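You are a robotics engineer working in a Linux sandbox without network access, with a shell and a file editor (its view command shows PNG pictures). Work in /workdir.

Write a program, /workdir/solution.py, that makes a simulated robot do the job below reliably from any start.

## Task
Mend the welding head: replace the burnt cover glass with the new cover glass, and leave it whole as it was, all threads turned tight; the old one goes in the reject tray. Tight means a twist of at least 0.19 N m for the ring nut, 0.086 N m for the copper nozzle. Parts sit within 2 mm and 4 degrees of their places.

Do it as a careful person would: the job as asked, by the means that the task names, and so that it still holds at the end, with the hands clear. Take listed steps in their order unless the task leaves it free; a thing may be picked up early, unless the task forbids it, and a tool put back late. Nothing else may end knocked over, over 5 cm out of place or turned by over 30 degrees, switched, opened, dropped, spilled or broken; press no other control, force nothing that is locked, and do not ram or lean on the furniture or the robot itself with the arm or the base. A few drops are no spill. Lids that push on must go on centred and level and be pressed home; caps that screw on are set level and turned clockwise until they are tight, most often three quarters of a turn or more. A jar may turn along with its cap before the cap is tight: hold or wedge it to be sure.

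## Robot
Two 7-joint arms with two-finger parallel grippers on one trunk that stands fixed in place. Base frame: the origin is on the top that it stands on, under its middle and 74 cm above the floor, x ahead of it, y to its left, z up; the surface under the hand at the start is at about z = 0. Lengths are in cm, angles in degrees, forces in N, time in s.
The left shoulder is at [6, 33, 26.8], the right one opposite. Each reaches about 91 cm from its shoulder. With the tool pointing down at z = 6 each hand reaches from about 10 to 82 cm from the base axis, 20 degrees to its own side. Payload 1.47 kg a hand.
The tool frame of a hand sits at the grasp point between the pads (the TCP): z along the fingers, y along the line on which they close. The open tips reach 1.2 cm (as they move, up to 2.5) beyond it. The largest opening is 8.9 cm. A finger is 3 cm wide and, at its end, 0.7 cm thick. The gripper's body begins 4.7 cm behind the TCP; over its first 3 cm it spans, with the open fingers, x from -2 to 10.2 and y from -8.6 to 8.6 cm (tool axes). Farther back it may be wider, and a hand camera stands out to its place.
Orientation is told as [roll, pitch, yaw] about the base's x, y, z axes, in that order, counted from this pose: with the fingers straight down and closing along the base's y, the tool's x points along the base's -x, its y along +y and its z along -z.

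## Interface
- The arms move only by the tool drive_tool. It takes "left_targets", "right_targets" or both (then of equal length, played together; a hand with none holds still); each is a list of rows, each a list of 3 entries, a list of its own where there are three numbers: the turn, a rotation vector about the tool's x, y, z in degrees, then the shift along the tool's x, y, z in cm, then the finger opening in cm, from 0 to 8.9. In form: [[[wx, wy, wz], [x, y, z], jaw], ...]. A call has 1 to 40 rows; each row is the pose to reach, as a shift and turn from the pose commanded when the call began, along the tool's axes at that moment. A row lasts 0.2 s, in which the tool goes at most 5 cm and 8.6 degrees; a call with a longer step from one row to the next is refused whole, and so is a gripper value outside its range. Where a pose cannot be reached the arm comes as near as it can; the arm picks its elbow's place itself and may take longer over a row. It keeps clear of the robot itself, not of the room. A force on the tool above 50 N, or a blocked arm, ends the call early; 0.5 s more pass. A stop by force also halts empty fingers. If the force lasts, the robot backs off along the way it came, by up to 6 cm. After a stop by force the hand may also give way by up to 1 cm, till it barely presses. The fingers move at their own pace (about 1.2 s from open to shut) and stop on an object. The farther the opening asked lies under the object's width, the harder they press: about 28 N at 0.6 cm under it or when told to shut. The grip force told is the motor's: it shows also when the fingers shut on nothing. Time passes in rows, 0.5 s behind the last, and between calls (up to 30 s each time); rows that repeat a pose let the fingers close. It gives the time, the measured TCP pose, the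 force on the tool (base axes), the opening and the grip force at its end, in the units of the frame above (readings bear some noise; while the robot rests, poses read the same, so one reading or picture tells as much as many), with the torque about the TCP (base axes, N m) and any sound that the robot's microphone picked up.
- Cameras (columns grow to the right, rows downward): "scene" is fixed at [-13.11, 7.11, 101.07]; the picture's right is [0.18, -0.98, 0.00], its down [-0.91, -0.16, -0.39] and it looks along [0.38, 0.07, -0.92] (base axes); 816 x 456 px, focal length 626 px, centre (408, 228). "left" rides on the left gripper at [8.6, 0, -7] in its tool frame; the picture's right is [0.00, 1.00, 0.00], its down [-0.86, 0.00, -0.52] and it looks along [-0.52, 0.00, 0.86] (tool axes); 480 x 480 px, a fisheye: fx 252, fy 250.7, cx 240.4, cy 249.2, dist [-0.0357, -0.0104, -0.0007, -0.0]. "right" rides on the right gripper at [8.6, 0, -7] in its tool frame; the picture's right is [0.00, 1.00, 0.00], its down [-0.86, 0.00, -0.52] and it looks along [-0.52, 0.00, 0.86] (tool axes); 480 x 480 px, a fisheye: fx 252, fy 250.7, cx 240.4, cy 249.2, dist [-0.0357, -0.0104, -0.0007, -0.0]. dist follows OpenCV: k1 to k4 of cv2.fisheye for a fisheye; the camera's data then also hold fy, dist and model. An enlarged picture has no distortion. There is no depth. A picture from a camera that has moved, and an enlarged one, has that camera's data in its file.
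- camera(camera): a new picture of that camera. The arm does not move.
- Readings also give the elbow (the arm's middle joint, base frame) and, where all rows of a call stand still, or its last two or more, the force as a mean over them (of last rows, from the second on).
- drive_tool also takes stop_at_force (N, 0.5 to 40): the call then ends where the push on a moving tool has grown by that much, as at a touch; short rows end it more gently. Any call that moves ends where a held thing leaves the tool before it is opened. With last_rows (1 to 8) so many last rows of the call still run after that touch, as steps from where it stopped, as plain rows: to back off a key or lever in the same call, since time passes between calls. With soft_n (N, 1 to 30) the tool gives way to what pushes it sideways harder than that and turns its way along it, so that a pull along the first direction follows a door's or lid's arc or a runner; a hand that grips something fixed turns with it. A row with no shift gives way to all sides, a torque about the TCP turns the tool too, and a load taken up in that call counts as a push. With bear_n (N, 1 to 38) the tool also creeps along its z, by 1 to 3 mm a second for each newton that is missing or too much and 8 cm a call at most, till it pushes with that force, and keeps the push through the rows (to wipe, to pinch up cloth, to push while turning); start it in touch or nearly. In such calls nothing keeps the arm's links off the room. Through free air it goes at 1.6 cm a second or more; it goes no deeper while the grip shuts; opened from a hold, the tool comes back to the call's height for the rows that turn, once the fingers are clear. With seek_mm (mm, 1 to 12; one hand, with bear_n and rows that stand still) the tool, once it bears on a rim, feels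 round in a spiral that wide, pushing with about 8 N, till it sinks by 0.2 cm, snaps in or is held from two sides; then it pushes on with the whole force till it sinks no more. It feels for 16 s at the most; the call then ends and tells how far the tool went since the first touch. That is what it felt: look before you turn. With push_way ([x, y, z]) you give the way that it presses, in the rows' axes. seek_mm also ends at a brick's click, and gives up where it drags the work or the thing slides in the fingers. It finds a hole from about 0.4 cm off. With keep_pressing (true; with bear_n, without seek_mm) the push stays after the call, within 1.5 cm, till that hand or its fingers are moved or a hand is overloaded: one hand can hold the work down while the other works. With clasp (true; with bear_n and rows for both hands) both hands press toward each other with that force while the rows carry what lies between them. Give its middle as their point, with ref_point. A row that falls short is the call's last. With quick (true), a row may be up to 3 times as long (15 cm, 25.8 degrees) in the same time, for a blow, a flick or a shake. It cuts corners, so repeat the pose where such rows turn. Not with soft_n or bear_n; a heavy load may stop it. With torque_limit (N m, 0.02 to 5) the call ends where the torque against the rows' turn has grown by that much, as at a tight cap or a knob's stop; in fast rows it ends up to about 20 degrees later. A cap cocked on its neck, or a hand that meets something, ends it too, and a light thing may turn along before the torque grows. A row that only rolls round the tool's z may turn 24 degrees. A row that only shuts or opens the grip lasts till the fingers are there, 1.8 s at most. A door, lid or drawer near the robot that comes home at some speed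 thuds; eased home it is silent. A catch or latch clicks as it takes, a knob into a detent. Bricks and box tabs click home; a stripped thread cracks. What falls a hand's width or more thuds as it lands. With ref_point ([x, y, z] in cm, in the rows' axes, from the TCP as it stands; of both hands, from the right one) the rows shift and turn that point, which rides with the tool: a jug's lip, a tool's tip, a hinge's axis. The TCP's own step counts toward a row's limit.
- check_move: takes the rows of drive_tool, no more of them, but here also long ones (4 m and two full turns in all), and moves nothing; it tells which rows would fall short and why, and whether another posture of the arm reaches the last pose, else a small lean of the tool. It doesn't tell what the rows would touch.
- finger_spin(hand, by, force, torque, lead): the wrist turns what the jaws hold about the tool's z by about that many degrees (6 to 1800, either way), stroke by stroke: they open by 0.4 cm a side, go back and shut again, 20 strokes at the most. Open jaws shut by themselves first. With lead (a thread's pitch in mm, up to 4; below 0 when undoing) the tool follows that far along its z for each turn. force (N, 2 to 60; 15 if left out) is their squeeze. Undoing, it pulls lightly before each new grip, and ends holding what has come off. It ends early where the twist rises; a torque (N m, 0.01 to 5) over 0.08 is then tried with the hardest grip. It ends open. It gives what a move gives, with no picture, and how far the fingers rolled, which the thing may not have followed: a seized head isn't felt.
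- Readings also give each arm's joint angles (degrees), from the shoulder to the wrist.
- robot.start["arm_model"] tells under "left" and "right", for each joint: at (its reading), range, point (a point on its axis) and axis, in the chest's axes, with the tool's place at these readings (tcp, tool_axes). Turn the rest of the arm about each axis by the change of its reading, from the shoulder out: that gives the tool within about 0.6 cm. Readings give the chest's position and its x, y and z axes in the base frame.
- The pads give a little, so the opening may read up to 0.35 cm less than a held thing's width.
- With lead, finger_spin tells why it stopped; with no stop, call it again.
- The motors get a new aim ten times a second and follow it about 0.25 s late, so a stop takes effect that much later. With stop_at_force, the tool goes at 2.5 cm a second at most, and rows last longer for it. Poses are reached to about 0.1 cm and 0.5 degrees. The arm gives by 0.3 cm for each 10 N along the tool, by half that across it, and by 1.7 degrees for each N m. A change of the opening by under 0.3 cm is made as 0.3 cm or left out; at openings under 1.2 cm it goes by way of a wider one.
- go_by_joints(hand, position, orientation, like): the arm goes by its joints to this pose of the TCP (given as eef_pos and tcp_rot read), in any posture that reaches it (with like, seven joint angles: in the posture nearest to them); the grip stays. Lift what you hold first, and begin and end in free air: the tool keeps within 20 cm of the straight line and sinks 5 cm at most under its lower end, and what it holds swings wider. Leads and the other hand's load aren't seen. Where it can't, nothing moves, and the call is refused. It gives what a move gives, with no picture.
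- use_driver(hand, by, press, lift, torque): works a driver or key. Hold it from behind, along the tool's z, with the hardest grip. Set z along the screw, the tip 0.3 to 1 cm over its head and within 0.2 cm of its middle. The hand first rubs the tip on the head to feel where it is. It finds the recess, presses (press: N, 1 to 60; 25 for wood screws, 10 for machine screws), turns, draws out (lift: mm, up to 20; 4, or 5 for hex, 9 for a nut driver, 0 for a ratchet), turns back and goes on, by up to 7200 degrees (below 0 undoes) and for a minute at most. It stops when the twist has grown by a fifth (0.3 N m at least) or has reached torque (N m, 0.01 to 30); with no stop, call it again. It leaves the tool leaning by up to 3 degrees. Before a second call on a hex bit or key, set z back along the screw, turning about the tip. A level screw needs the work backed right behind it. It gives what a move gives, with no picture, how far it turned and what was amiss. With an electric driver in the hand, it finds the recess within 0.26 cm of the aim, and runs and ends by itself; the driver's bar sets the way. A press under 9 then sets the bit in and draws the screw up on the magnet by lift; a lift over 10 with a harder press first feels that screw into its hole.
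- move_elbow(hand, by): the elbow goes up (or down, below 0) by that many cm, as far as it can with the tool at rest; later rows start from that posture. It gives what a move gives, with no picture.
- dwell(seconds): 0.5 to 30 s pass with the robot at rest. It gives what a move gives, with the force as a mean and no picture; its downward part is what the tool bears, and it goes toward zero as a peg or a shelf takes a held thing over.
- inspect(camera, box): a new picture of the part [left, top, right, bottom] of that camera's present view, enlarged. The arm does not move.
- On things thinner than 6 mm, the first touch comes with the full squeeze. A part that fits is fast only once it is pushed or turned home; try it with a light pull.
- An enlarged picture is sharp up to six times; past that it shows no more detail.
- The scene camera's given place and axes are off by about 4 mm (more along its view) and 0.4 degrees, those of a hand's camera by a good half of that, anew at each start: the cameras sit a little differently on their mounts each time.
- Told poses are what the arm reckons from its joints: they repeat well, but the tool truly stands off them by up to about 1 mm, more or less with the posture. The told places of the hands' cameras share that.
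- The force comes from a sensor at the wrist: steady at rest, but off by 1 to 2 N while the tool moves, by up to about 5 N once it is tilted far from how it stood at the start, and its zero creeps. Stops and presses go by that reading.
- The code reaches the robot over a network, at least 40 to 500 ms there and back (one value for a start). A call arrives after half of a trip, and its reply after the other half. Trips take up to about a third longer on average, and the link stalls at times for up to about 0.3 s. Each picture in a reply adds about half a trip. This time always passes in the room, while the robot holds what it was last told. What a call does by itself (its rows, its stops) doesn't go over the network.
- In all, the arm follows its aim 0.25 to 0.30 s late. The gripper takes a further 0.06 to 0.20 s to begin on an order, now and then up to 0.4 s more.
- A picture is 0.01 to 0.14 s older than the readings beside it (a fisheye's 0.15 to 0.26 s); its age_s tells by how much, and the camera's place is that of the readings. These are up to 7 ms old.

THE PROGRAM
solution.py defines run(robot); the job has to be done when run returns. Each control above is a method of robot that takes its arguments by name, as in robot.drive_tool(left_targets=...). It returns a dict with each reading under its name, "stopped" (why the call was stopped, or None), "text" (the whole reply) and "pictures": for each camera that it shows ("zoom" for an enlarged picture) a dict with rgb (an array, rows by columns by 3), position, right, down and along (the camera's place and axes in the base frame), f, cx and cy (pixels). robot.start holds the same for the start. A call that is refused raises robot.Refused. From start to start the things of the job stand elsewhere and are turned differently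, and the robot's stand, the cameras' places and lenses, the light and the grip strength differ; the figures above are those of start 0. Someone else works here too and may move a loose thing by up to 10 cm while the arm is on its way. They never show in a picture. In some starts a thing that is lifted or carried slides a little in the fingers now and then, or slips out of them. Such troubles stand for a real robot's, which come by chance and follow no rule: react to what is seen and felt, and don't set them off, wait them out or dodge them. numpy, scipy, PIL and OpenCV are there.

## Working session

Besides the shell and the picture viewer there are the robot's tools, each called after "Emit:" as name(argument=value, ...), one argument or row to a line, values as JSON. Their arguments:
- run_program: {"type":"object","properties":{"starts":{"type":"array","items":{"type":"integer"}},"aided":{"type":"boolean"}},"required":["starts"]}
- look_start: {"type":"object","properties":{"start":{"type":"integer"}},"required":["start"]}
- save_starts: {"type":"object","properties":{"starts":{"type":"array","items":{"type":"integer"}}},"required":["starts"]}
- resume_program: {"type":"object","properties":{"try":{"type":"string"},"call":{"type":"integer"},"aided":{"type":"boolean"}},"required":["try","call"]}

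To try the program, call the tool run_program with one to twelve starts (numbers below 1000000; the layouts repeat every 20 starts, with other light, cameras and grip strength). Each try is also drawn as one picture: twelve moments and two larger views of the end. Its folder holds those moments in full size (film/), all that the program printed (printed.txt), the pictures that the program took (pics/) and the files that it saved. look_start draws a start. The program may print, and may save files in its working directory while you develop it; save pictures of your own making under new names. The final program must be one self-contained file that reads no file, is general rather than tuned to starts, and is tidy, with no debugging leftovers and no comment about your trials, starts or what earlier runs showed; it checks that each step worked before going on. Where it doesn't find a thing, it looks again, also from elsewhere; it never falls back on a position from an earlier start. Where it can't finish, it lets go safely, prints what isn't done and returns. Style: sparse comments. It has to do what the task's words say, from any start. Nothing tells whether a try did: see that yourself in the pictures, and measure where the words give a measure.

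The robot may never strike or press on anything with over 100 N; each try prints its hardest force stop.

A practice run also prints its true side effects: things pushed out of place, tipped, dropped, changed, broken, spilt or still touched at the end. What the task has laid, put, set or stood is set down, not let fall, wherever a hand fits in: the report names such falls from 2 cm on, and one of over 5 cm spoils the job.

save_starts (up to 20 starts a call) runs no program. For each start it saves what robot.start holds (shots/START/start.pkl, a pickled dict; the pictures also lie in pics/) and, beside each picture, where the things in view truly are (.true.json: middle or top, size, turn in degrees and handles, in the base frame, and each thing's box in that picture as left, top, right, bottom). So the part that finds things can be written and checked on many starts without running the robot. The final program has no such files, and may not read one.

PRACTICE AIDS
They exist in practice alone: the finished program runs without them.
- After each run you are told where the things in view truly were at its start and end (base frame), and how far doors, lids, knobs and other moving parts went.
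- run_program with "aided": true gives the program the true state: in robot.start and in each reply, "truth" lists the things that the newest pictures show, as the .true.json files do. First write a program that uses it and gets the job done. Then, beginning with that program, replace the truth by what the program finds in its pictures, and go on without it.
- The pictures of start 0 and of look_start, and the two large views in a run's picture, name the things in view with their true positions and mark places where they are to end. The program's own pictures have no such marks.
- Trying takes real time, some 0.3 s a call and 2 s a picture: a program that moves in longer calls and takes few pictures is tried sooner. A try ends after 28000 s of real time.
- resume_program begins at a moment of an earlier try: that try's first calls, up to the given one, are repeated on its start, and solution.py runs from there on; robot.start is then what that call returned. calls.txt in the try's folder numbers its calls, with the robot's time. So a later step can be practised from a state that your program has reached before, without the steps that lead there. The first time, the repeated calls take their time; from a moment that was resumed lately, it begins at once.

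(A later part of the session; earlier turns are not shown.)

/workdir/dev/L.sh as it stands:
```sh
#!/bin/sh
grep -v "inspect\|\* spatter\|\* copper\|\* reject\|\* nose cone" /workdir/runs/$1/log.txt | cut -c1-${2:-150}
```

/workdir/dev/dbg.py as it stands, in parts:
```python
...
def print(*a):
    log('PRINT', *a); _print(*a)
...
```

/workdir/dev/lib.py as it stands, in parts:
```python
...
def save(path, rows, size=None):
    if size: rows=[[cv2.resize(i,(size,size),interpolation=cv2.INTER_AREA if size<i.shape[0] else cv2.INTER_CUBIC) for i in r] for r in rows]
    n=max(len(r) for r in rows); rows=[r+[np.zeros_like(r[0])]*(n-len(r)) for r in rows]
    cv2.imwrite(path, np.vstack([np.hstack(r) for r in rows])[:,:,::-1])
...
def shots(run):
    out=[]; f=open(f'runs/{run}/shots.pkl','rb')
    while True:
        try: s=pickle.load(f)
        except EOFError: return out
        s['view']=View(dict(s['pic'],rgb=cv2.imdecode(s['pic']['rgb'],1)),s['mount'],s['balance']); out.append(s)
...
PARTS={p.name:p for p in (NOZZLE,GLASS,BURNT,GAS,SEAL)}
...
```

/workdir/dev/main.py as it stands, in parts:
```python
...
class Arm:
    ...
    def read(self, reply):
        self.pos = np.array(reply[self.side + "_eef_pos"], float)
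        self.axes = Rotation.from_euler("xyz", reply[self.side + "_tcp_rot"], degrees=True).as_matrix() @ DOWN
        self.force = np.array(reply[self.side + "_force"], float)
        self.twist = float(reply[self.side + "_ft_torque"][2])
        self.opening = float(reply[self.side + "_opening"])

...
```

```bash
cd /workdir && ls runs | tail -30; dev/L.sh 024_start57 220 | head -40; echo; dev/L.sh 024_start59 220 | head -12;  dev/L.sh 024_start59 200 | grep -n "check:\|PRINT\|> " | head -80
```

```text
020_start20
020_start21
020_start24
020_start25
020_start26
020_start27
020_start28
020_start29
020_start30
020_start31
020_start32
020_start34
021_start30
022_start26
022_start30
022_start32
022_start34
023_start30
024_start42
024_start43
024_start46
024_start50
024_start52
024_start53
024_start54
024_start55
024_start56
024_start57
024_start58
024_start59
        * new cover glass [18.1, 5.2, 0.8] tilt 0 yaw -49.0
        * ring nut [22.0, 20.0, 9.0] tilt 0 yaw -90.0
> survey ()
    [1] t=4.2 n=29 p=[9.54, 63.05, 41.97] rpy=[-0.1, 0.0, 0.0] F=[0.1, 0.1, -0.1] T=0.0 o=8.88 g=0.1 left hand out of reach, approached as far as the arm can: row 18 (row 18: the arm would meet the robot's body; short by
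    [2] go_by_joints [-159.8, -50.6, 38.3, 110.6, 30.5, 110.1, 58.6]
    [3] t=11.7 n=5 p=[24.96, -0.05, 33.48] rpy=[0.0, -0.2, 0.0] F=[0.0, 0.0, -0.1] T=0.0 o=8.88 g=0.1 
> find_head ()
    [4] camera 
> sight_head ()
    [5] check: right hand would fall short: row 3 (row 3: the arm would meet the other arm; short by 1.4 cm and 2.0 degrees; no clear posture reaches the last pose f
    [6] check: right hand would fall short: row 3 (row 3: the arm would meet the other arm; short by 1.4 cm and 2.0 degrees; no clear posture reaches the last pose f
    [7] check: right hand would fall short: row 4 (row 4: the arm would meet the other arm; short by 1.7 cm and 0.0 degrees; no clear posture reaches the last pose f
    [8] check: right hand would fall short: row 4 (row 4: the arm would meet the other arm; short by 3.5 cm and 0.0 degrees; no clear posture reaches the last pose f
    [10] t=14.5 n=7 p=[22.57, 17.18, 21.43] rpy=[0.0, 0.1, -30.0] F=[0.3, 0.4, 0.2] T=0.0 o=8.88 g=0.1 
    [13] t=16.5 n=5 p=[22.6, 17.14, 21.45] rpy=[0.0, 0.0, 55.1] F=[-0.3, 0.2, 0.0] T=0.0 o=8.88 g=0.0 
    [15] check: right hand would fall short: row 1 (row 1: the arm would meet the other arm; short by 5.4 cm and 0.0 degrees; no clear posture reaches the last pose f
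    [16] check: right hand would fall short: row 1, 2 (row 1: the arm would meet the other arm; short by 1.1 cm and 19.0 degrees; no clear posture reaches the last po
    [17] check: right hand would fall short: row 2, 3 (row 2: the arm would meet the other arm; short by 1.1 cm and 21.0 degrees; no clear posture reaches the last po
    [18] check: right hand would fall short: row 5 (row 5: the arm would meet the other arm; short by 1.3 cm and 0.0 degrees; no clear posture reaches the last pose f
    [19] check: right hand would fall short: row 5 (row 5: the arm would meet the other arm; short by 3.2 cm and 0.0 degrees; no clear posture reaches the last pose f
    [20] check: right hand would fall short: row 1, 2, 3, 4, 5 (row 1: the arm would meet the other arm; short by 0.1 cm and 6.0 degrees; no clear posture reaches the
    [21] check: right hand would fall short: row 2, 3, 4, 5, 6 (row 2: the arm would meet the other arm; short by 0.2 cm and 11.0 degrees; no clear posture reaches th
    [22] check: right hand would fall short: row 8 (row 8: the arm would meet the other arm; short by 3.1 cm and 0.0 degrees; no clear posture reaches the last pose f
    [23] check: right hand would fall short: row 7, 8 (row 7: the arm would meet the other arm; short by 0.0 cm and 15.0 degrees; no clear posture reaches the last po
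< sight_head  = False
    [25] t=19.8 n=8 p=[25.01, 0.03, 36.02] rpy=[0.0, -0.1, 0.1] F=[0.0, 0.2, 0.0] T=-0.01 o=8.88 g=0.1 
    [26] camera 
> sight_head ()
    [27] check: right hand would fall short: row 3 (row 3: the arm would meet the other arm; short by 1.6 cm and 2.0 degrees; no clear posture reaches the last pose f
    [28] check: right hand would fall short: row 3 (row 3: the arm would meet the other arm; short by 1.6 cm and 2.0 degrees; no clear posture reaches the last pose f
    [29] check: right hand would fall short: row 5 (row 5: the arm would meet the other arm; short by 1.8 cm and 0.0 degrees; no clear posture reaches the last pose f
    [30] check: right hand would fall short: row 5 (row 5: the arm would meet the other arm; short by 1.6 cm and 0.0 degrees; no clear posture reaches the last pose f
    [32] t=22.8 n=7 p=[22.73, 17.25, 21.48] rpy=[-0.1, 0.0, -30.0] F=[0.2, 0.3, 0.2] T=0.0 o=8.88 g=0.0 
    [35] t=24.7 n=5 p=[22.71, 17.25, 21.5] rpy=[-0.2, -0.1, 55.2] F=[0.0, 0.2, 0.2] T=-0.01 o=8.88 g=0.1 
    [37] check: right hand would fall short: row 1 (row 1: the arm would meet the other arm; short by 5.4 cm and 0.0 degrees; no clear posture reaches the last pose f
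    [38] check: right hand would fall short: row 1, 2 (row 1: the arm would meet the other arm; short by 1.1 cm and 21.0 degrees; no clear posture reaches the last po
    [39] check: right hand would fall short: row 2, 3 (row 2: the arm would meet the other arm; short by 1.2 cm and 23.0 degrees; no clear posture reaches the last po
    [40] check: right hand would fall short: row 5 (row 5: the arm would meet the other arm; short by 1.5 cm and 0.0 degrees; no clear posture reaches the last pose f
    [41] check: right hand would fall short: row 5 (row 5: the arm would meet the other arm; short by 3.3 cm and 0.0 degrees; no clear posture reaches the last pose f
    [42] check: right hand would fall short: row 1, 2, 3, 4, 5 (row 1: the arm would meet the other arm; short by 0.2 cm and 8.0 degrees; no clear posture reaches the

        * new cover glass [37.2, -2.9, 0.8] tilt 0 yaw -74.0
        * ring nut [32.0, 20.0, 9.0] tilt 0 yaw -90.0
> survey ()
    [1] t=4.4 n=31 p=[15.28, 65.97, 41.99] rpy=[-0.2, -0.1, 0.0] F=[0.0, -0.2, 0.0] T=0.0 o=8.88 g=0.0 left hand out of reach, approached as far as the arm can: row 18 (row 18: the arm would meet the robot's body; short 
    [2] go_by_joints [-148.9, -41.7, 43.7, 105.9, 28.3, 105.1, 74.5]
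    [3] t=12.3 n=5 p=[24.99, 0.01, 42.2] rpy=[0.0, -0.1, 0.0] F=[0.0, -0.1, -0.4] T=-0.02 o=8.88 g=0.0 
> find_head ()
    [4] camera 
> sight_head ()
    [6] t=16.3 n=8 p=[32.25, 17.41, 26.98] rpy=[-0.2, -0.1, -29.9] F=[0.0, 0.0, -0.3] T=-0.01 o=8.88 g=0.1 
    [9] t=19.1 n=3 p=[32.2, 17.42, 21.48] rpy=[-0.2, -0.1, -29.8] F=[-0.1, -0.1, -0.2] T=-0.01 o=8.88 g=0.1 
    [12] t=22.2 n=5 p=[32.22, 17.39, 21.52] rpy=[0.0, -0.2, 55.1] F=[0.0, 0.0, -0.1] T=0.0 o=8.88 g=0.1 
3:> survey ()
7:> find_head ()
9:> sight_head ()
17:> find_tray ()
19:> search (new glass)
22:> bring ((nose), g)
24:> close_in (nose)
25:> hover ([32.   19.96 14.3 ], 13.80, 21.90)
29:> undo_nut ()
31:> go_over_nut (21.50)
32:> find_stroke ()
75:> lay_aside ()
76:> hover ([27.  6.  0.], 6.10, 21)
84:> set_down ([27.   6.   6.6])
85:> touch_down (Pose([27.   6.   6.1],0), 1.20)
92:> leave ([27.   6.   6.6], 0.80)
95:> close_in (nose)
96:> hover ([27.   6.   6.6], 6.10, 14.20)
100:> bring ((gas ring, seal ring), g)
102:> close_in (seal ring)
103:> hover ([32.   19.96  9.5 ], 11.10, 16.90)
107:> pick ((gas ring, seal ring), [31.97 19.94  8.5 ])
115:> lay_aside ()
116:> hover ([21. 18.  0.], 3.20, 13)
117:    [92] check: right hand would fall short: row 1, 2, 3, 4 (row 1: the arm would meet the other arm; short by 3.3 cm and 0.0 degrees; another posture of the arm reac
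118:    [93] check: right hand would fall short: row 3 (row 3: the arm would meet the other arm; short by 0.8 cm and 0.0 degrees; another posture of the arm reaches the l
120:    [94] check: right hand would fall short: row 1, 2, 3 (row 1: the arm would meet the other arm; short by 3.0 cm and 0.0 degrees; another posture of the arm reaches
121:    [95] check: right hand would fall short: row 3 (row 3: the arm would meet the other arm; short by 1.4 cm and 0.0 degrees; another posture of the arm reaches the l
122:    [96] check: right hand would fall short: row 1, 2, 3, 4 (row 1: the arm would meet the other arm; short by 3.3 cm and 5.0 degrees; another posture of the arm reac
123:    [97] check: right hand would fall short: row 1, 2, 3 (row 1: the arm would meet the other arm; short by 3.0 cm and 4.0 degrees; another posture of the arm reaches
124:    [98] check: right hand would fall short: row 4 (row 4: the arm would meet the other arm; short by 0.8 cm and 0.0 degrees; another posture of the arm reaches the l
125:    [99] check: right hand would fall short: row 4 (row 4: the arm would meet the other arm; short by 1.4 cm and 0.0 degrees; another posture of the arm reaches the l
126:    [100] check: right hand would fall short: row 1, 2, 3, 4 (row 1: the arm would meet the other arm; short by 3.3 cm and 5.0 degrees; another posture of the arm reac
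127:    [101] check: right hand would fall short: row 1, 2, 3 (row 1: the arm would meet the other arm; short by 3.0 cm and 4.0 degrees; another posture of the arm reaches
128:    [102] check: right hand would fall short: row 4 (row 4: the arm would meet the other arm; short by 0.8 cm and 0.0 degrees; another posture of the arm reaches the l
129:    [103] check: right hand would fall short: row 4 (row 4: the arm would meet the other arm; short by 1.4 cm and 0.0 degrees; another posture of the arm reaches the l
130:    [104] check: right hand would fall short: row 1, 2, 3, 4 (row 1: the arm would meet the other arm; short by 3.3 cm and 9.0 degrees; another posture of the arm reac
131:    [105] check: right hand would fall short: row 1, 2, 3 (row 1: the arm would meet the other arm; short by 2.8 cm and 7.0 degrees; another posture of the arm reaches
132:    [106] check: right hand would fall short: row 4 (row 4: the arm would meet the other arm; short by 0.8 cm and 0.0 degrees; another posture of the arm reaches the l
133:    [107] check: right hand would fall short: row 4 (row 4: the arm would meet the other arm; short by 1.4 cm and 0.0 degrees; another posture of the arm reaches the l
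134:    [108] check: right hand would fall short: row 1, 2, 3, 4 (row 1: the arm would meet the other arm; short by 3.3 cm and 9.0 degrees; another posture of the arm reac
135:    [109] check: right hand would fall short: row 1, 2, 3 (row 1: the arm would meet the other arm; short by 3.0 cm and 7.0 degrees; another posture of the arm reaches
136:    [110] check: right hand would fall short: row 4 (row 4: the arm would meet the other arm; short by 0.8 cm and 0.0 degrees; another posture of the arm reaches the l
137:    [111] check: right hand would fall short: row 4 (row 4: the arm would meet the other arm; short by 1.4 cm and 0.0 degrees; another posture of the arm reaches the l
138:    [112] check: right hand would fall short: row 1, 2, 3, 4, 5 (row 1: the arm would meet the other arm; short by 3.3 cm and 14.0 degrees; another posture of the arm 
139:    [113] check: right hand would fall short: row 1, 2, 3 (row 1: the arm would meet the other arm; short by 3.0 cm and 12.0 degrees; another posture of the arm reache
140:    [114] check: right hand would fall short: row 5 (row 5: the arm would meet the other arm; short by 0.8 cm and 0.0 degrees; another posture of the arm reaches the l
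141:    [115] check: right hand would fall short: row 5 (row 5: the arm would meet the other arm; short by 1.4 cm and 0.0 degrees; another posture of the arm reaches the l
142:    [116] check: right hand would fall short: row 1, 2, 3, 4 (row 1: the arm would meet the other arm; short by 3.3 cm and 14.0 degrees; another posture of the arm rea
143:    [117] check: right hand would fall short: row 1, 2, 3 (row 1: the arm would meet the other arm; short by 2.8 cm and 11.0 degrees; another posture of the arm reache
144:    [118] check: right hand would fall short: row 5 (row 5: the arm would meet the other arm; short by 0.8 cm and 0.0 degrees; another posture of the arm reaches the l
145:    [119] check: right hand would fall short: row 5 (row 5: the arm would meet the other arm; short by 1.4 cm and 0.0 degrees; another posture of the arm reaches the l
146:    [120] check: right hand would fall short: row 1, 2, 3, 4, 5 (row 1: the arm would meet the other arm; short by 3.2 cm and 17.0 degrees; another posture of the arm 
147:    [121] check: right hand would fall short: row 1, 2, 3 (row 1: the arm would meet the other arm; short by 2.9 cm and 15.0 degrees; another posture of the arm reache
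148:    [122] check: right hand would fall short: row 5 (row 5: the arm would meet the other arm; short by 0.8 cm and 0.0 degrees; another posture of the arm reaches the l
149:    [123] check: right hand would fall short: row 5 (row 5: the arm would meet the other arm; short by 1.4 cm and 0.0 degrees; another posture of the arm reaches the l
150:    [124] check: right hand would fall short: row 1, 2, 3, 4, 5, 6 (row 1: the arm would meet the other arm; short by 1.3 cm and 11.0 degrees; another posture of the a
151:    [125] check: right hand would fall short: row 1, 2, 3, 4 (row 1: the arm would meet the other arm; short by 1.0 cm and 7.0 degrees; another posture of the arm reac
152:    [126] check: right hand would fall short: row 6 (row 6: the arm would meet the other arm; short by 0.8 cm and 0.0 degrees; another posture of the arm reaches the l
153:    [127] check: right hand would fall short: row 6 (row 6: the arm would meet the other arm; short by 1.4 cm and 0.0 degrees; another posture of the arm reaches the l
154:    [128] check: right hand would fall short: row 2, 3, 4, 5, 6, 7, 8 (row 2: the arm would meet the other arm; short by 2.1 cm and 25.0 degrees; another posture of th
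155:    [129] check: right hand would fall short: row 8 (row 8: the arm would meet the other arm; short by 0.8 cm and 0.0 degrees; another posture of the arm reaches the l
156:    [130] check: right hand would fall short: row 8 (row 8: the arm would meet the other arm; short by 1.3 cm and 0.0 degrees; another posture of the arm reaches the l
157:    [131] check: right hand would fall short: row 2, 3, 4, 5, 6 (row 2: the arm would meet the other arm; short by 1.2 cm and 14.0 degrees; another posture of the arm 
158:PRINT Stopped: the hand cannot get to [21. 18.]. Not done: take the rings out; put the burnt glass in the tray; fit the new glass; put the rings back; screw the nose on tight
159:> let_go ()
160:> back_off (gas ring)
162:> lay_aside ()
163:> hover ([21. 18.  0.], 3.20, 13)
164:    [133] check: right hand would fall short: row 1, 2, 3, 4 (row 1: the arm would meet the other arm; short by 3.3 cm and 0.0 degrees; another posture of the arm reac
165:    [134] check: right hand would fall short: row 3 (row 3: the arm would meet the other arm; short by 0.8 cm and 0.0 degrees; another posture of the arm reaches the l
166:    [135] check: right hand would fall short: row 1, 2, 3 (row 1: the arm would meet the other arm; short by 3.0 cm and 0.0 degrees; another posture of the arm reaches
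167:    [136] check: right hand would fall short: row 3 (row 3: the arm would meet the other arm; short by 1.4 cm and 0.0 degrees; another posture of the arm reaches the l
168:    [137] check: right hand would fall short: row 1, 2, 3, 4 (row 1: the arm would meet the other arm; short by 3.3 cm and 5.0 degrees; another posture of the arm reac
169:    [138] check: right hand would fall short: row 1, 2, 3 (row 1: the arm would meet the other arm; short by 3.0 cm and 4.0 degrees; another posture of the arm reaches
170:    [139] check: right hand would fall short: row 4 (row 4: the arm would meet the other arm; short by 0.8 cm and 0.0 degrees; another posture of the arm reaches the l
171:    [140] check: right hand would fall short: row 4 (row 4: the arm would meet the other arm; short by 1.4 cm and 0.0 degrees; another posture of the arm reaches the l
172:    [141] check: right hand would fall short: row 1, 2, 3, 4 (row 1: the arm would meet the other arm; short by 3.3 cm and 5.0 degrees; another posture of the arm reac
173:    [142] check: right hand would fall short: row 1, 2, 3 (row 1: the arm would meet the other arm; short by 3.0 cm and 4.0 degrees; another posture of the arm reaches
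174:    [143] check: right hand would fall short: row 4 (row 4: the arm would meet the other arm; short by 0.8 cm and 0.0 degrees; another posture of the arm reaches the l
```

```bash
cd /workdir && for r in runs/024_* runs/020_*; do echo $r; grep -m2 "\[1\]\|\[2\]" $r/log.txt | cut -c1-420; done; python3 - <<'E'
import pickle,glob
for f in sorted(glob.glob('shots/*/start.pkl'),key=lambda f:int(f.split('/')[1])):
    s=pickle.load(open(f,'rb')); print(f.split('/')[1], s['left_eef_pos'], s['left_tcp_rot'], s['left_joint angles'], s['right_eef_pos'])
print(s['arm_model']['left'])
E
```

```text
runs/024_start42
    [1] t=5.8 n=26 p=[-26.2, 60.02, 41.99] rpy=[0.0, -0.2, 0.0] F=[-0.2, 0.1, 0.0] T=0.01 o=8.88 g=0.0 
    [2] go_by_joints [-169.7, -9.7, 25.9, 94.6, 4.2, 94.1, 36.3]
runs/024_start43
    [1] t=4.9 n=34 p=[17.87, 66.49, 41.96] rpy=[0.0, -0.2, -0.1] F=[0.2, -0.1, 0.2] T=0.0 o=8.88 g=0.1 left hand out of reach, approached as far as the arm can: row 20 (row 20: the arm would meet the robot's body; short by 1.1 cm and 0.0 degrees)
    [2] go_by_joints [-145.4, -39.1, 45.7, 104.1, 27.7, 103.8, 79.9]
runs/024_start46
    [1] t=5.2 n=35 p=[14.76, 65.71, 42.01] rpy=[-0.1, -0.1, 0.0] F=[0.0, -0.2, -0.4] T=-0.01 o=8.89 g=0.0 left hand out of reach, approached as far as the arm can: row 22 (row 22: the arm would meet the robot's body; short by 0.7 cm and 0.0 degrees)
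    [2] go_by_joints [-151.3, -43.5, 43.3, 106.2, 29.6, 106.2, 72.1]
runs/024_start50
    [1] t=5.4 n=35 p=[11.87, 64.5, 42.0] rpy=[-0.1, 0.0, 0.0] F=[0.2, 0.2, -0.2] T=-0.01 o=8.87 g=0.0 left hand out of reach, approached as far as the arm can: row 23 (row 23: the arm would meet the robot's body; short by 1.9 cm and 0.0 degrees)
    [2] go_by_joints [-159.7, -49.7, 41.2, 108.1, 32.3, 110.1, 62.2]
runs/024_start52
    [1] t=5.9 n=26 p=[-26.15, 60.02, 41.97] rpy=[0.2, -0.1, -0.1] F=[0.0, -0.3, 0.2] T=0.0 o=8.88 g=0.1 
    [2] go_by_joints [-170.6, -9.8, 26.7, 94.6, 4.5, 94.2, 36.0]
runs/024_start53
    [1] t=5.6 n=25 p=[-26.16, 59.95, 42.1] rpy=[0.0, -0.1, 0.1] F=[0.0, 0.2, 0.0] T=-0.01 o=8.87 g=0.0 
    [2] go_by_joints [-155.0, -8.9, 13.3, 94.4, 1.9, 94.2, 38.3]
runs/024_start54
    [1] t=5.7 n=25 p=[-26.22, 59.93, 42.03] rpy=[0.1, -0.1, -0.1] F=[0.0, 0.0, 0.0] T=0.01 o=8.88 g=0.2 
    [2] go_by_joints [-169.7, -10.0, 25.8, 94.8, 4.3, 94.0, 35.8]
runs/024_start55
    [1] t=6.0 n=35 p=[10.51, 63.65, 41.99] rpy=[0.0, 0.0, 0.0] F=[0.6, 0.4, -0.6] T=0.0 o=8.88 g=0.1 left hand out of reach, approached as far as the arm can: row 23 (row 23: the arm would meet the robot's body; short by 0.9 cm and 0.0 degrees)
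    [2] go_by_joints [-159.6, -50.1, 39.5, 109.5, 31.3, 110.2, 60.1]
runs/024_start56
    [1] t=4.8 n=32 p=[11.36, 64.38, 41.96] rpy=[-0.1, -0.1, 0.0] F=[0.1, -0.1, 0.1] T=0.01 o=8.87 g=0.0 left hand out of reach, approached as far as the arm can: row 20 (row 20: the arm would meet the robot's body; short by 1.3 cm and 0.0 degrees)
    [2] go_by_joints [-159.9, -49.4, 40.9, 108.4, 32.0, 109.9, 61.4]
runs/024_start57
    [1] t=4.2 n=29 p=[9.54, 63.05, 41.97] rpy=[-0.1, 0.0, 0.0] F=[0.1, 0.1, -0.1] T=0.0 o=8.88 g=0.1 left hand out of reach, approached as far as the arm can: row 18 (row 18: the arm would meet the robot's body; short by 1.5 cm and 0.0 degrees)
    [2] go_by_joints [-159.8, -50.6, 38.3, 110.6, 30.5, 110.1, 58.6]
runs/024_start58
    [1] t=6.5 n=29 p=[-26.19, 60.03, 42.07] rpy=[0.0, -0.1, -0.1] F=[0.3, 0.3, 0.1] T=0.0 o=8.88 g=0.0 
    [2] go_by_joints [-169.1, -9.4, 25.5, 94.2, 4.1, 94.4, 36.3]
runs/024_start59
    [1] t=4.4 n=31 p=[15.28, 65.97, 41.99] rpy=[-0.2, -0.1, 0.0] F=[0.0, -0.2, 0.0] T=0.0 o=8.88 g=0.0 left hand out of reach, approached as far as the arm can: row 18 (row 18: the arm would meet the robot's body; short by 2.2 cm and 0.0 degrees)
    [2] go_by_joints [-148.9, -41.7, 43.7, 105.9, 28.3, 105.1, 74.5]
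runs/020_start20
    [1] t=5.5 n=24 p=[-26.16, 60.01, 42.09] rpy=[0.1, 0.0, 0.1] F=[0.4, -0.3, 0.2] T=0.0 o=8.88 g=0.0 
    [2] go_by_joints [-169.1, -9.8, 25.4, 94.6, 4.3, 94.2, 36.3]
runs/020_start21
    [1] t=4.8 n=34 p=[16.11, 66.15, 42.0] rpy=[0.0, -0.1, 0.0] F=[0.0, -0.1, -0.1] T=0.0 o=8.87 g=0.0 left hand out of reach, approached as far as the arm can: row 21 (row 21: the arm would meet the robot's body; short by 3.1 cm and 0.0 degrees)
    [2] go_by_joints [-146.2, -40.2, 43.8, 105.5, 27.3, 104.0, 77.3]
runs/020_start24
    [1] t=6.1 n=27 p=[-26.2, 59.97, 41.98] rpy=[0.0, -0.1, -0.1] F=[-0.1, -0.5, -0.1] T=0.0 o=8.88 g=0.0 
    [2] go_by_joints [-169.3, -9.8, 25.5, 94.7, 4.2, 94.0, 36.1]
runs/020_start25
    [1] t=5.2 n=35 p=[12.88, 64.44, 41.97] rpy=[-0.1, -0.1, -0.1] F=[0.3, 0.1, 0.1] T=0.01 o=8.89 g=0.1 left hand out of reach, approached as far as the arm can: row 23 (row 23: the arm would meet the robot's body; short by 2.7 cm and 0.0 degrees)
    [2] go_by_joints [-159.3, -50.4, 41.7, 107.9, 33.0, 110.7, 63.3]
runs/020_start26
    [1] t=5.2 n=35 p=[11.49, 64.36, 42.0] rpy=[-0.1, -0.1, -0.1] F=[0.1, -0.2, 0.0] T=0.01 o=8.87 g=0.1 left hand out of reach, approached as far as the arm can: row 23 (row 23: the arm would meet the robot's body; short by 1.5 cm and 0.0 degrees)
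    [2] go_by_joints [-159.6, -49.2, 41.0, 108.3, 31.9, 109.9, 61.8]
runs/020_start27
    [1] t=4.2 n=29 p=[9.55, 63.0, 41.99] rpy=[-0.1, -0.1, 0.0] F=[-0.3, 0.1, 0.0] T=0.01 o=8.88 g=0.2 left hand out of reach, approached as far as the arm can: row 18 (row 18: the arm would meet the robot's body; short by 1.5 cm and 0.0 degrees)
    [2] go_by_joints [-159.7, -50.7, 38.2, 110.7, 30.4, 110.1, 58.3]
runs/020_start28
    [1] t=6.0 n=27 p=[-26.18, 59.9, 42.06] rpy=[0.2, -0.1, 0.0] F=[0.1, -0.1, -0.1] T=0.0 o=8.88 g=0.0 
    [2] go_by_joints [-169.6, -10.0, 25.6, 94.9, 4.4, 94.0, 35.9]
runs/020_start29
    [1] t=4.7 n=34 p=[16.91, 66.39, 41.95] rpy=[-0.1, -0.2, -0.1] F=[-0.8, -0.1, 0.3] T=0.0 o=8.89 g=0.1 left hand out of reach, approached as far as the arm can: row 20 (row 20: the arm would meet the robot's body; short by 0.6 cm and 0.0 degrees)
    [2] go_by_joints [-143.7, -38.0, 44.4, 104.8, 26.0, 103.1, 80.3]
runs/020_start30
    [1] t=5.2 n=35 p=[15.63, 65.94, 41.95] rpy=[-0.1, 0.0, 0.0] F=[0.3, 0.1, -0.1] T=0.0 o=8.88 g=0.1 left hand out of reach, approached as far as the arm can: row 22 (row 22: the arm would meet the robot's body; short by 2.9 cm and 0.0 degrees)
    [2] go_by_joints [-148.5, -41.6, 43.9, 105.7, 28.3, 105.0, 75.3]
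runs/020_start31
    [1] t=5.3 n=35 p=[12.65, 64.89, 41.94] rpy=[-0.1, -0.1, 0.0] F=[-0.2, -0.1, 0.0] T=0.0 o=8.89 g=0.0 left hand out of reach, approached as far as the arm can: row 23 (row 23: the arm would meet the robot's body; short by 2.2 cm and 0.0 degrees)
    [2] go_by_joints [-159.4, -49.5, 42.1, 107.7, 33.0, 109.7, 63.4]
runs/020_start32
    [1] t=6.0 n=27 p=[-26.22, 59.93, 42.0] rpy=[0.0, -0.2, 0.0] F=[-0.1, 0.2, 0.2] T=0.0 o=8.88 g=0.1 
    [2] go_by_joints [-169.6, -10.0, 25.7, 94.9, 4.2, 93.9, 36.0]
runs/020_start34
    [1] t=6.2 n=27 p=[-26.18, 59.96, 41.89] rpy=[-0.2, 0.1, 0.0] F=[0.3, -0.3, -0.1] T=-0.01 o=8.88 g=0.1 
    [2] go_by_joints [-169.3, -10.1, 25.5, 95.3, 4.2, 93.7, 36.1]
0 [36.96, 52.34, 37.06] [0.0, 0.0, 0.0] [-55.1, -22.6, 17.9, 114.5, 6.8, 87.2, 141.2] [31.8, 3.7, 40.89]
1 [38.68, 25.43, 37.86] [0.0, 0.0, 0.0] [76.7, -41.0, -40.5, 116.0, -25.4, 96.7, -139.3] [37.92, -9.78, 38.57]
2 [36.03, 41.03, 32.73] [0.0, 0.0, 0.0] [-39.8, -35.1, 18.0, 130.2, 10.3, 83.6, 153.9] [38.82, 4.93, 35.94]
3 [33.1, 20.91, 40.94] [0.0, 0.0, -0.1] [67.1, -38.1, -25.9, 115.6, -15.8, 99.2, -136.4] [38.97, -3.09, 43.12]
4 [34.52, 46.79, 38.72] [0.0, 0.0, 0.0] [-46.5, -31.0, 14.2, 118.3, 7.3, 92.0, 145.9] [39.15, 0.22, 41.78]
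5 [33.13, 20.67, 42.92] [0.3, -0.1, -0.2] [62.9, -34.9, -23.0, 111.3, -13.5, 101.3, -139.1] [37.89, -9.97, 41.91]
6 [38.08, 26.3, 42.67] [-0.1, 0.0, 0.0] [76.5, -38.8, -38.4, 107.1, -23.6, 103.8, -141.1] [37.19, -12.18, 40.58]
7 [34.32, 31.1, 36.1] [0.0, 0.1, 0.0] [56.6, -47.6, -31.2, 126.2, -22.6, 96.4, -148.2] [31.89, -2.96, 36.81]
8 [34.22, 51.73, 33.82] [0.0, 0.0, 0.0] [-45.4, -27.6, 9.0, 124.6, 4.2, 82.7, 142.1] [38.79, 5.25, 33.23]
9 [37.78, 26.73, 40.25] [0.0, -0.1, 0.1] [85.2, -47.2, -41.2, 111.9, -30.1, 104.9, -134.0] [37.79, -10.36, 42.32]
10 [33.67, 20.1, 39.42] [0.0, 0.1, 0.0] [67.8, -37.4, -26.9, 117.7, -16.0, 96.4, -136.0] [38.14, -8.58, 43.13]
11 [39.09, 24.69, 36.37] [0.0, 0.0, -0.1] [77.0, -40.4, -41.5, 118.0, -25.5, 94.0, -138.9] [38.14, -8.87, 35.34]
12 [36.57, 53.14, 37.82] [0.0, 0.0, 0.0] [-40.1, -21.0, 5.3, 113.0, 1.9, 87.8, 144.7] [32.0, 1.95, 43.25]
13 [44.29, 46.71, 39.62] [0.1, -0.1, 0.1] [-59.3, -15.5, 32.8, 102.4, 8.3, 90.6, 152.7] [38.72, 6.13, 34.59]
14 [18.62, 70.99, 36.44] [0.0, 0.0, 0.0] [-92.7, -15.6, 17.8, 109.8, 4.7, 85.1, 104.0] [31.86, 3.57, 42.45]
15 [31.56, 23.21, 42.11] [0.0, -0.1, 0.1] [66.7, -42.2, -24.9, 115.6, -16.9, 103.2, -136.2] [38.12, -8.96, 42.73]
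16 [35.18, 30.07, 36.28] [0.0, 0.1, 0.0] [55.8, -44.4, -30.8, 124.9, -21.0, 94.9, -149.1] [38.74, -5.54, 33.73]
17 [31.44, 33.96, 42.14] [0.0, 0.0, -0.1] [72.8, -57.2, -31.5, 115.5, -28.9, 114.5, -138.5] [46.24, 0.8, 36.38]
18 [40.07, 43.04, 35.09] [0.0, -0.1, -0.1] [-52.9, -27.7, 27.6, 119.6, 12.5, 85.4, 150.8] [31.92, 2.99, 39.82]
19 [35.29, 29.94, 34.79] [0.0, 0.0, 0.0] [55.2, -44.8, -31.1, 127.7, -21.4, 92.5, -149.0] [46.01, -4.78, 34.65]
{'at': [55.16, -44.75, -31.13, 127.65, -21.37, 92.53, -149.03], 'range': [[-175.0, 175.0], [-116.0, 118.0], [-175.0, 175.0], [-3.0, 181.0], [-175.0, 175.0], [-95.0, 178.0], [-175.0, 175.0]], 'point': [[6.0, 33.0, 0.0], [6.0, 33.0, 0.0], [-5.78, 49.93, 20.81], [-1.73, 48.86, 23.98], [28.79, 33.83, 32.67], [28.79, 33.83, 32.67], [35.3, 29.93, 22.96]], 'axis': [[0.0, 0.0, -1.0], [0.8208, 0.5712, 0.0], [0.4022, -0.5779, -0.7102], [0.4928, 0.7903, -0.364], [-0.8566, 0.5142, -0.0433], [0.5147, 0.8574, 0.0001], [0.0007, -0.0005, 1.0]], 'slides': [False, False, False, False, False, False, False], 'tcp': [35.29, 29.94, 7.98], 'tool_axes': [[-1.0, 0.0001, 0.0007], [0.0001, 1.0, 0.0005], [-0.0007, 0.0005, -1.0]]}
```

```bash
cd /workdir && cat > dev/t13.py <<'E'
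exec(open('/workdir/dev/lib.py').read())
rows=[]
for run,c in (('024_start53',145),('024_start54',134)):
    S=[s for s in shots(run) if s['call']>=c]
    print(run,[(s['call'],s['kind']) for s in S])
    print({k:v for k,v in S[3]['truth'].items() if k in PARTS or 'ring' in k or 'glass' in k})
    rows.append([s['view'].picture['rgb'] for s in S[:4]])
save('dev/o.png',rows,480)
E
python3 dev/t13.py; cat runs/024_start54/printed.txt | tail; ls runs/024_start54
```

```text
024_start53 [(150, 'close'), (151, 'wide'), (154, 'close'), (155, 'wide'), (158, 'close'), (159, 'wide'), (162, 'close'), (163, 'wide'), (166, 'close'), (167, 'wide'), (170, 'wide'), (173, 'wide'), (176, 'wide'), (179, 'wide'), (182, 'wide')]
{'new cover glass': ([27.0, 20.0, 7.7], 0, -160.0), 'ring nut': ([19.0, -2.0, 2.3], 0, -93.0), 'gas ring': ([26.9, -13.9, 0.8], 0, -98.0), 'seal ring': ([27.4, -19.2, 0.8], 180, 95.0), 'burnt cover glass': ([32.0, -1.4, 1.2], 0, -121.0)}
024_start54 [(139, 'close'), (140, 'wide'), (143, 'close'), (144, 'wide'), (147, 'close'), (148, 'wide'), (151, 'close'), (152, 'wide'), (155, 'close'), (156, 'wide'), (159, 'wide'), (163, 'close'), (164, 'wide'), (169, 'close'), (170, 'wide'), (174, 'wide'), (181, 'close'), (182, 'wide')]
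{'new cover glass': ([4.6, 10.3, 0.8], 0, 76.0), 'ring nut': ([15.1, -12.0, 2.3], 0, 123.0), 'gas ring': ([29.1, -13.9, 0.8], 0, -151.0), 'seal ring': ([29.1, -13.9, 1.8], 0, -154.0), 'burnt cover glass': ([25.2, 11.4, 1.5], 90, -2.0)}
Trying again: the burnt glass slipped out of the fingers
Stopped: the burnt glass cannot be made out. Not done: put the burnt glass in the tray; fit the new glass; put the rings back; screw the nose on tight
t 269.2 calls 184
calls.txt
film
film.png
log.txt
pics
printed.txt
shots.pkl
solution.py
```

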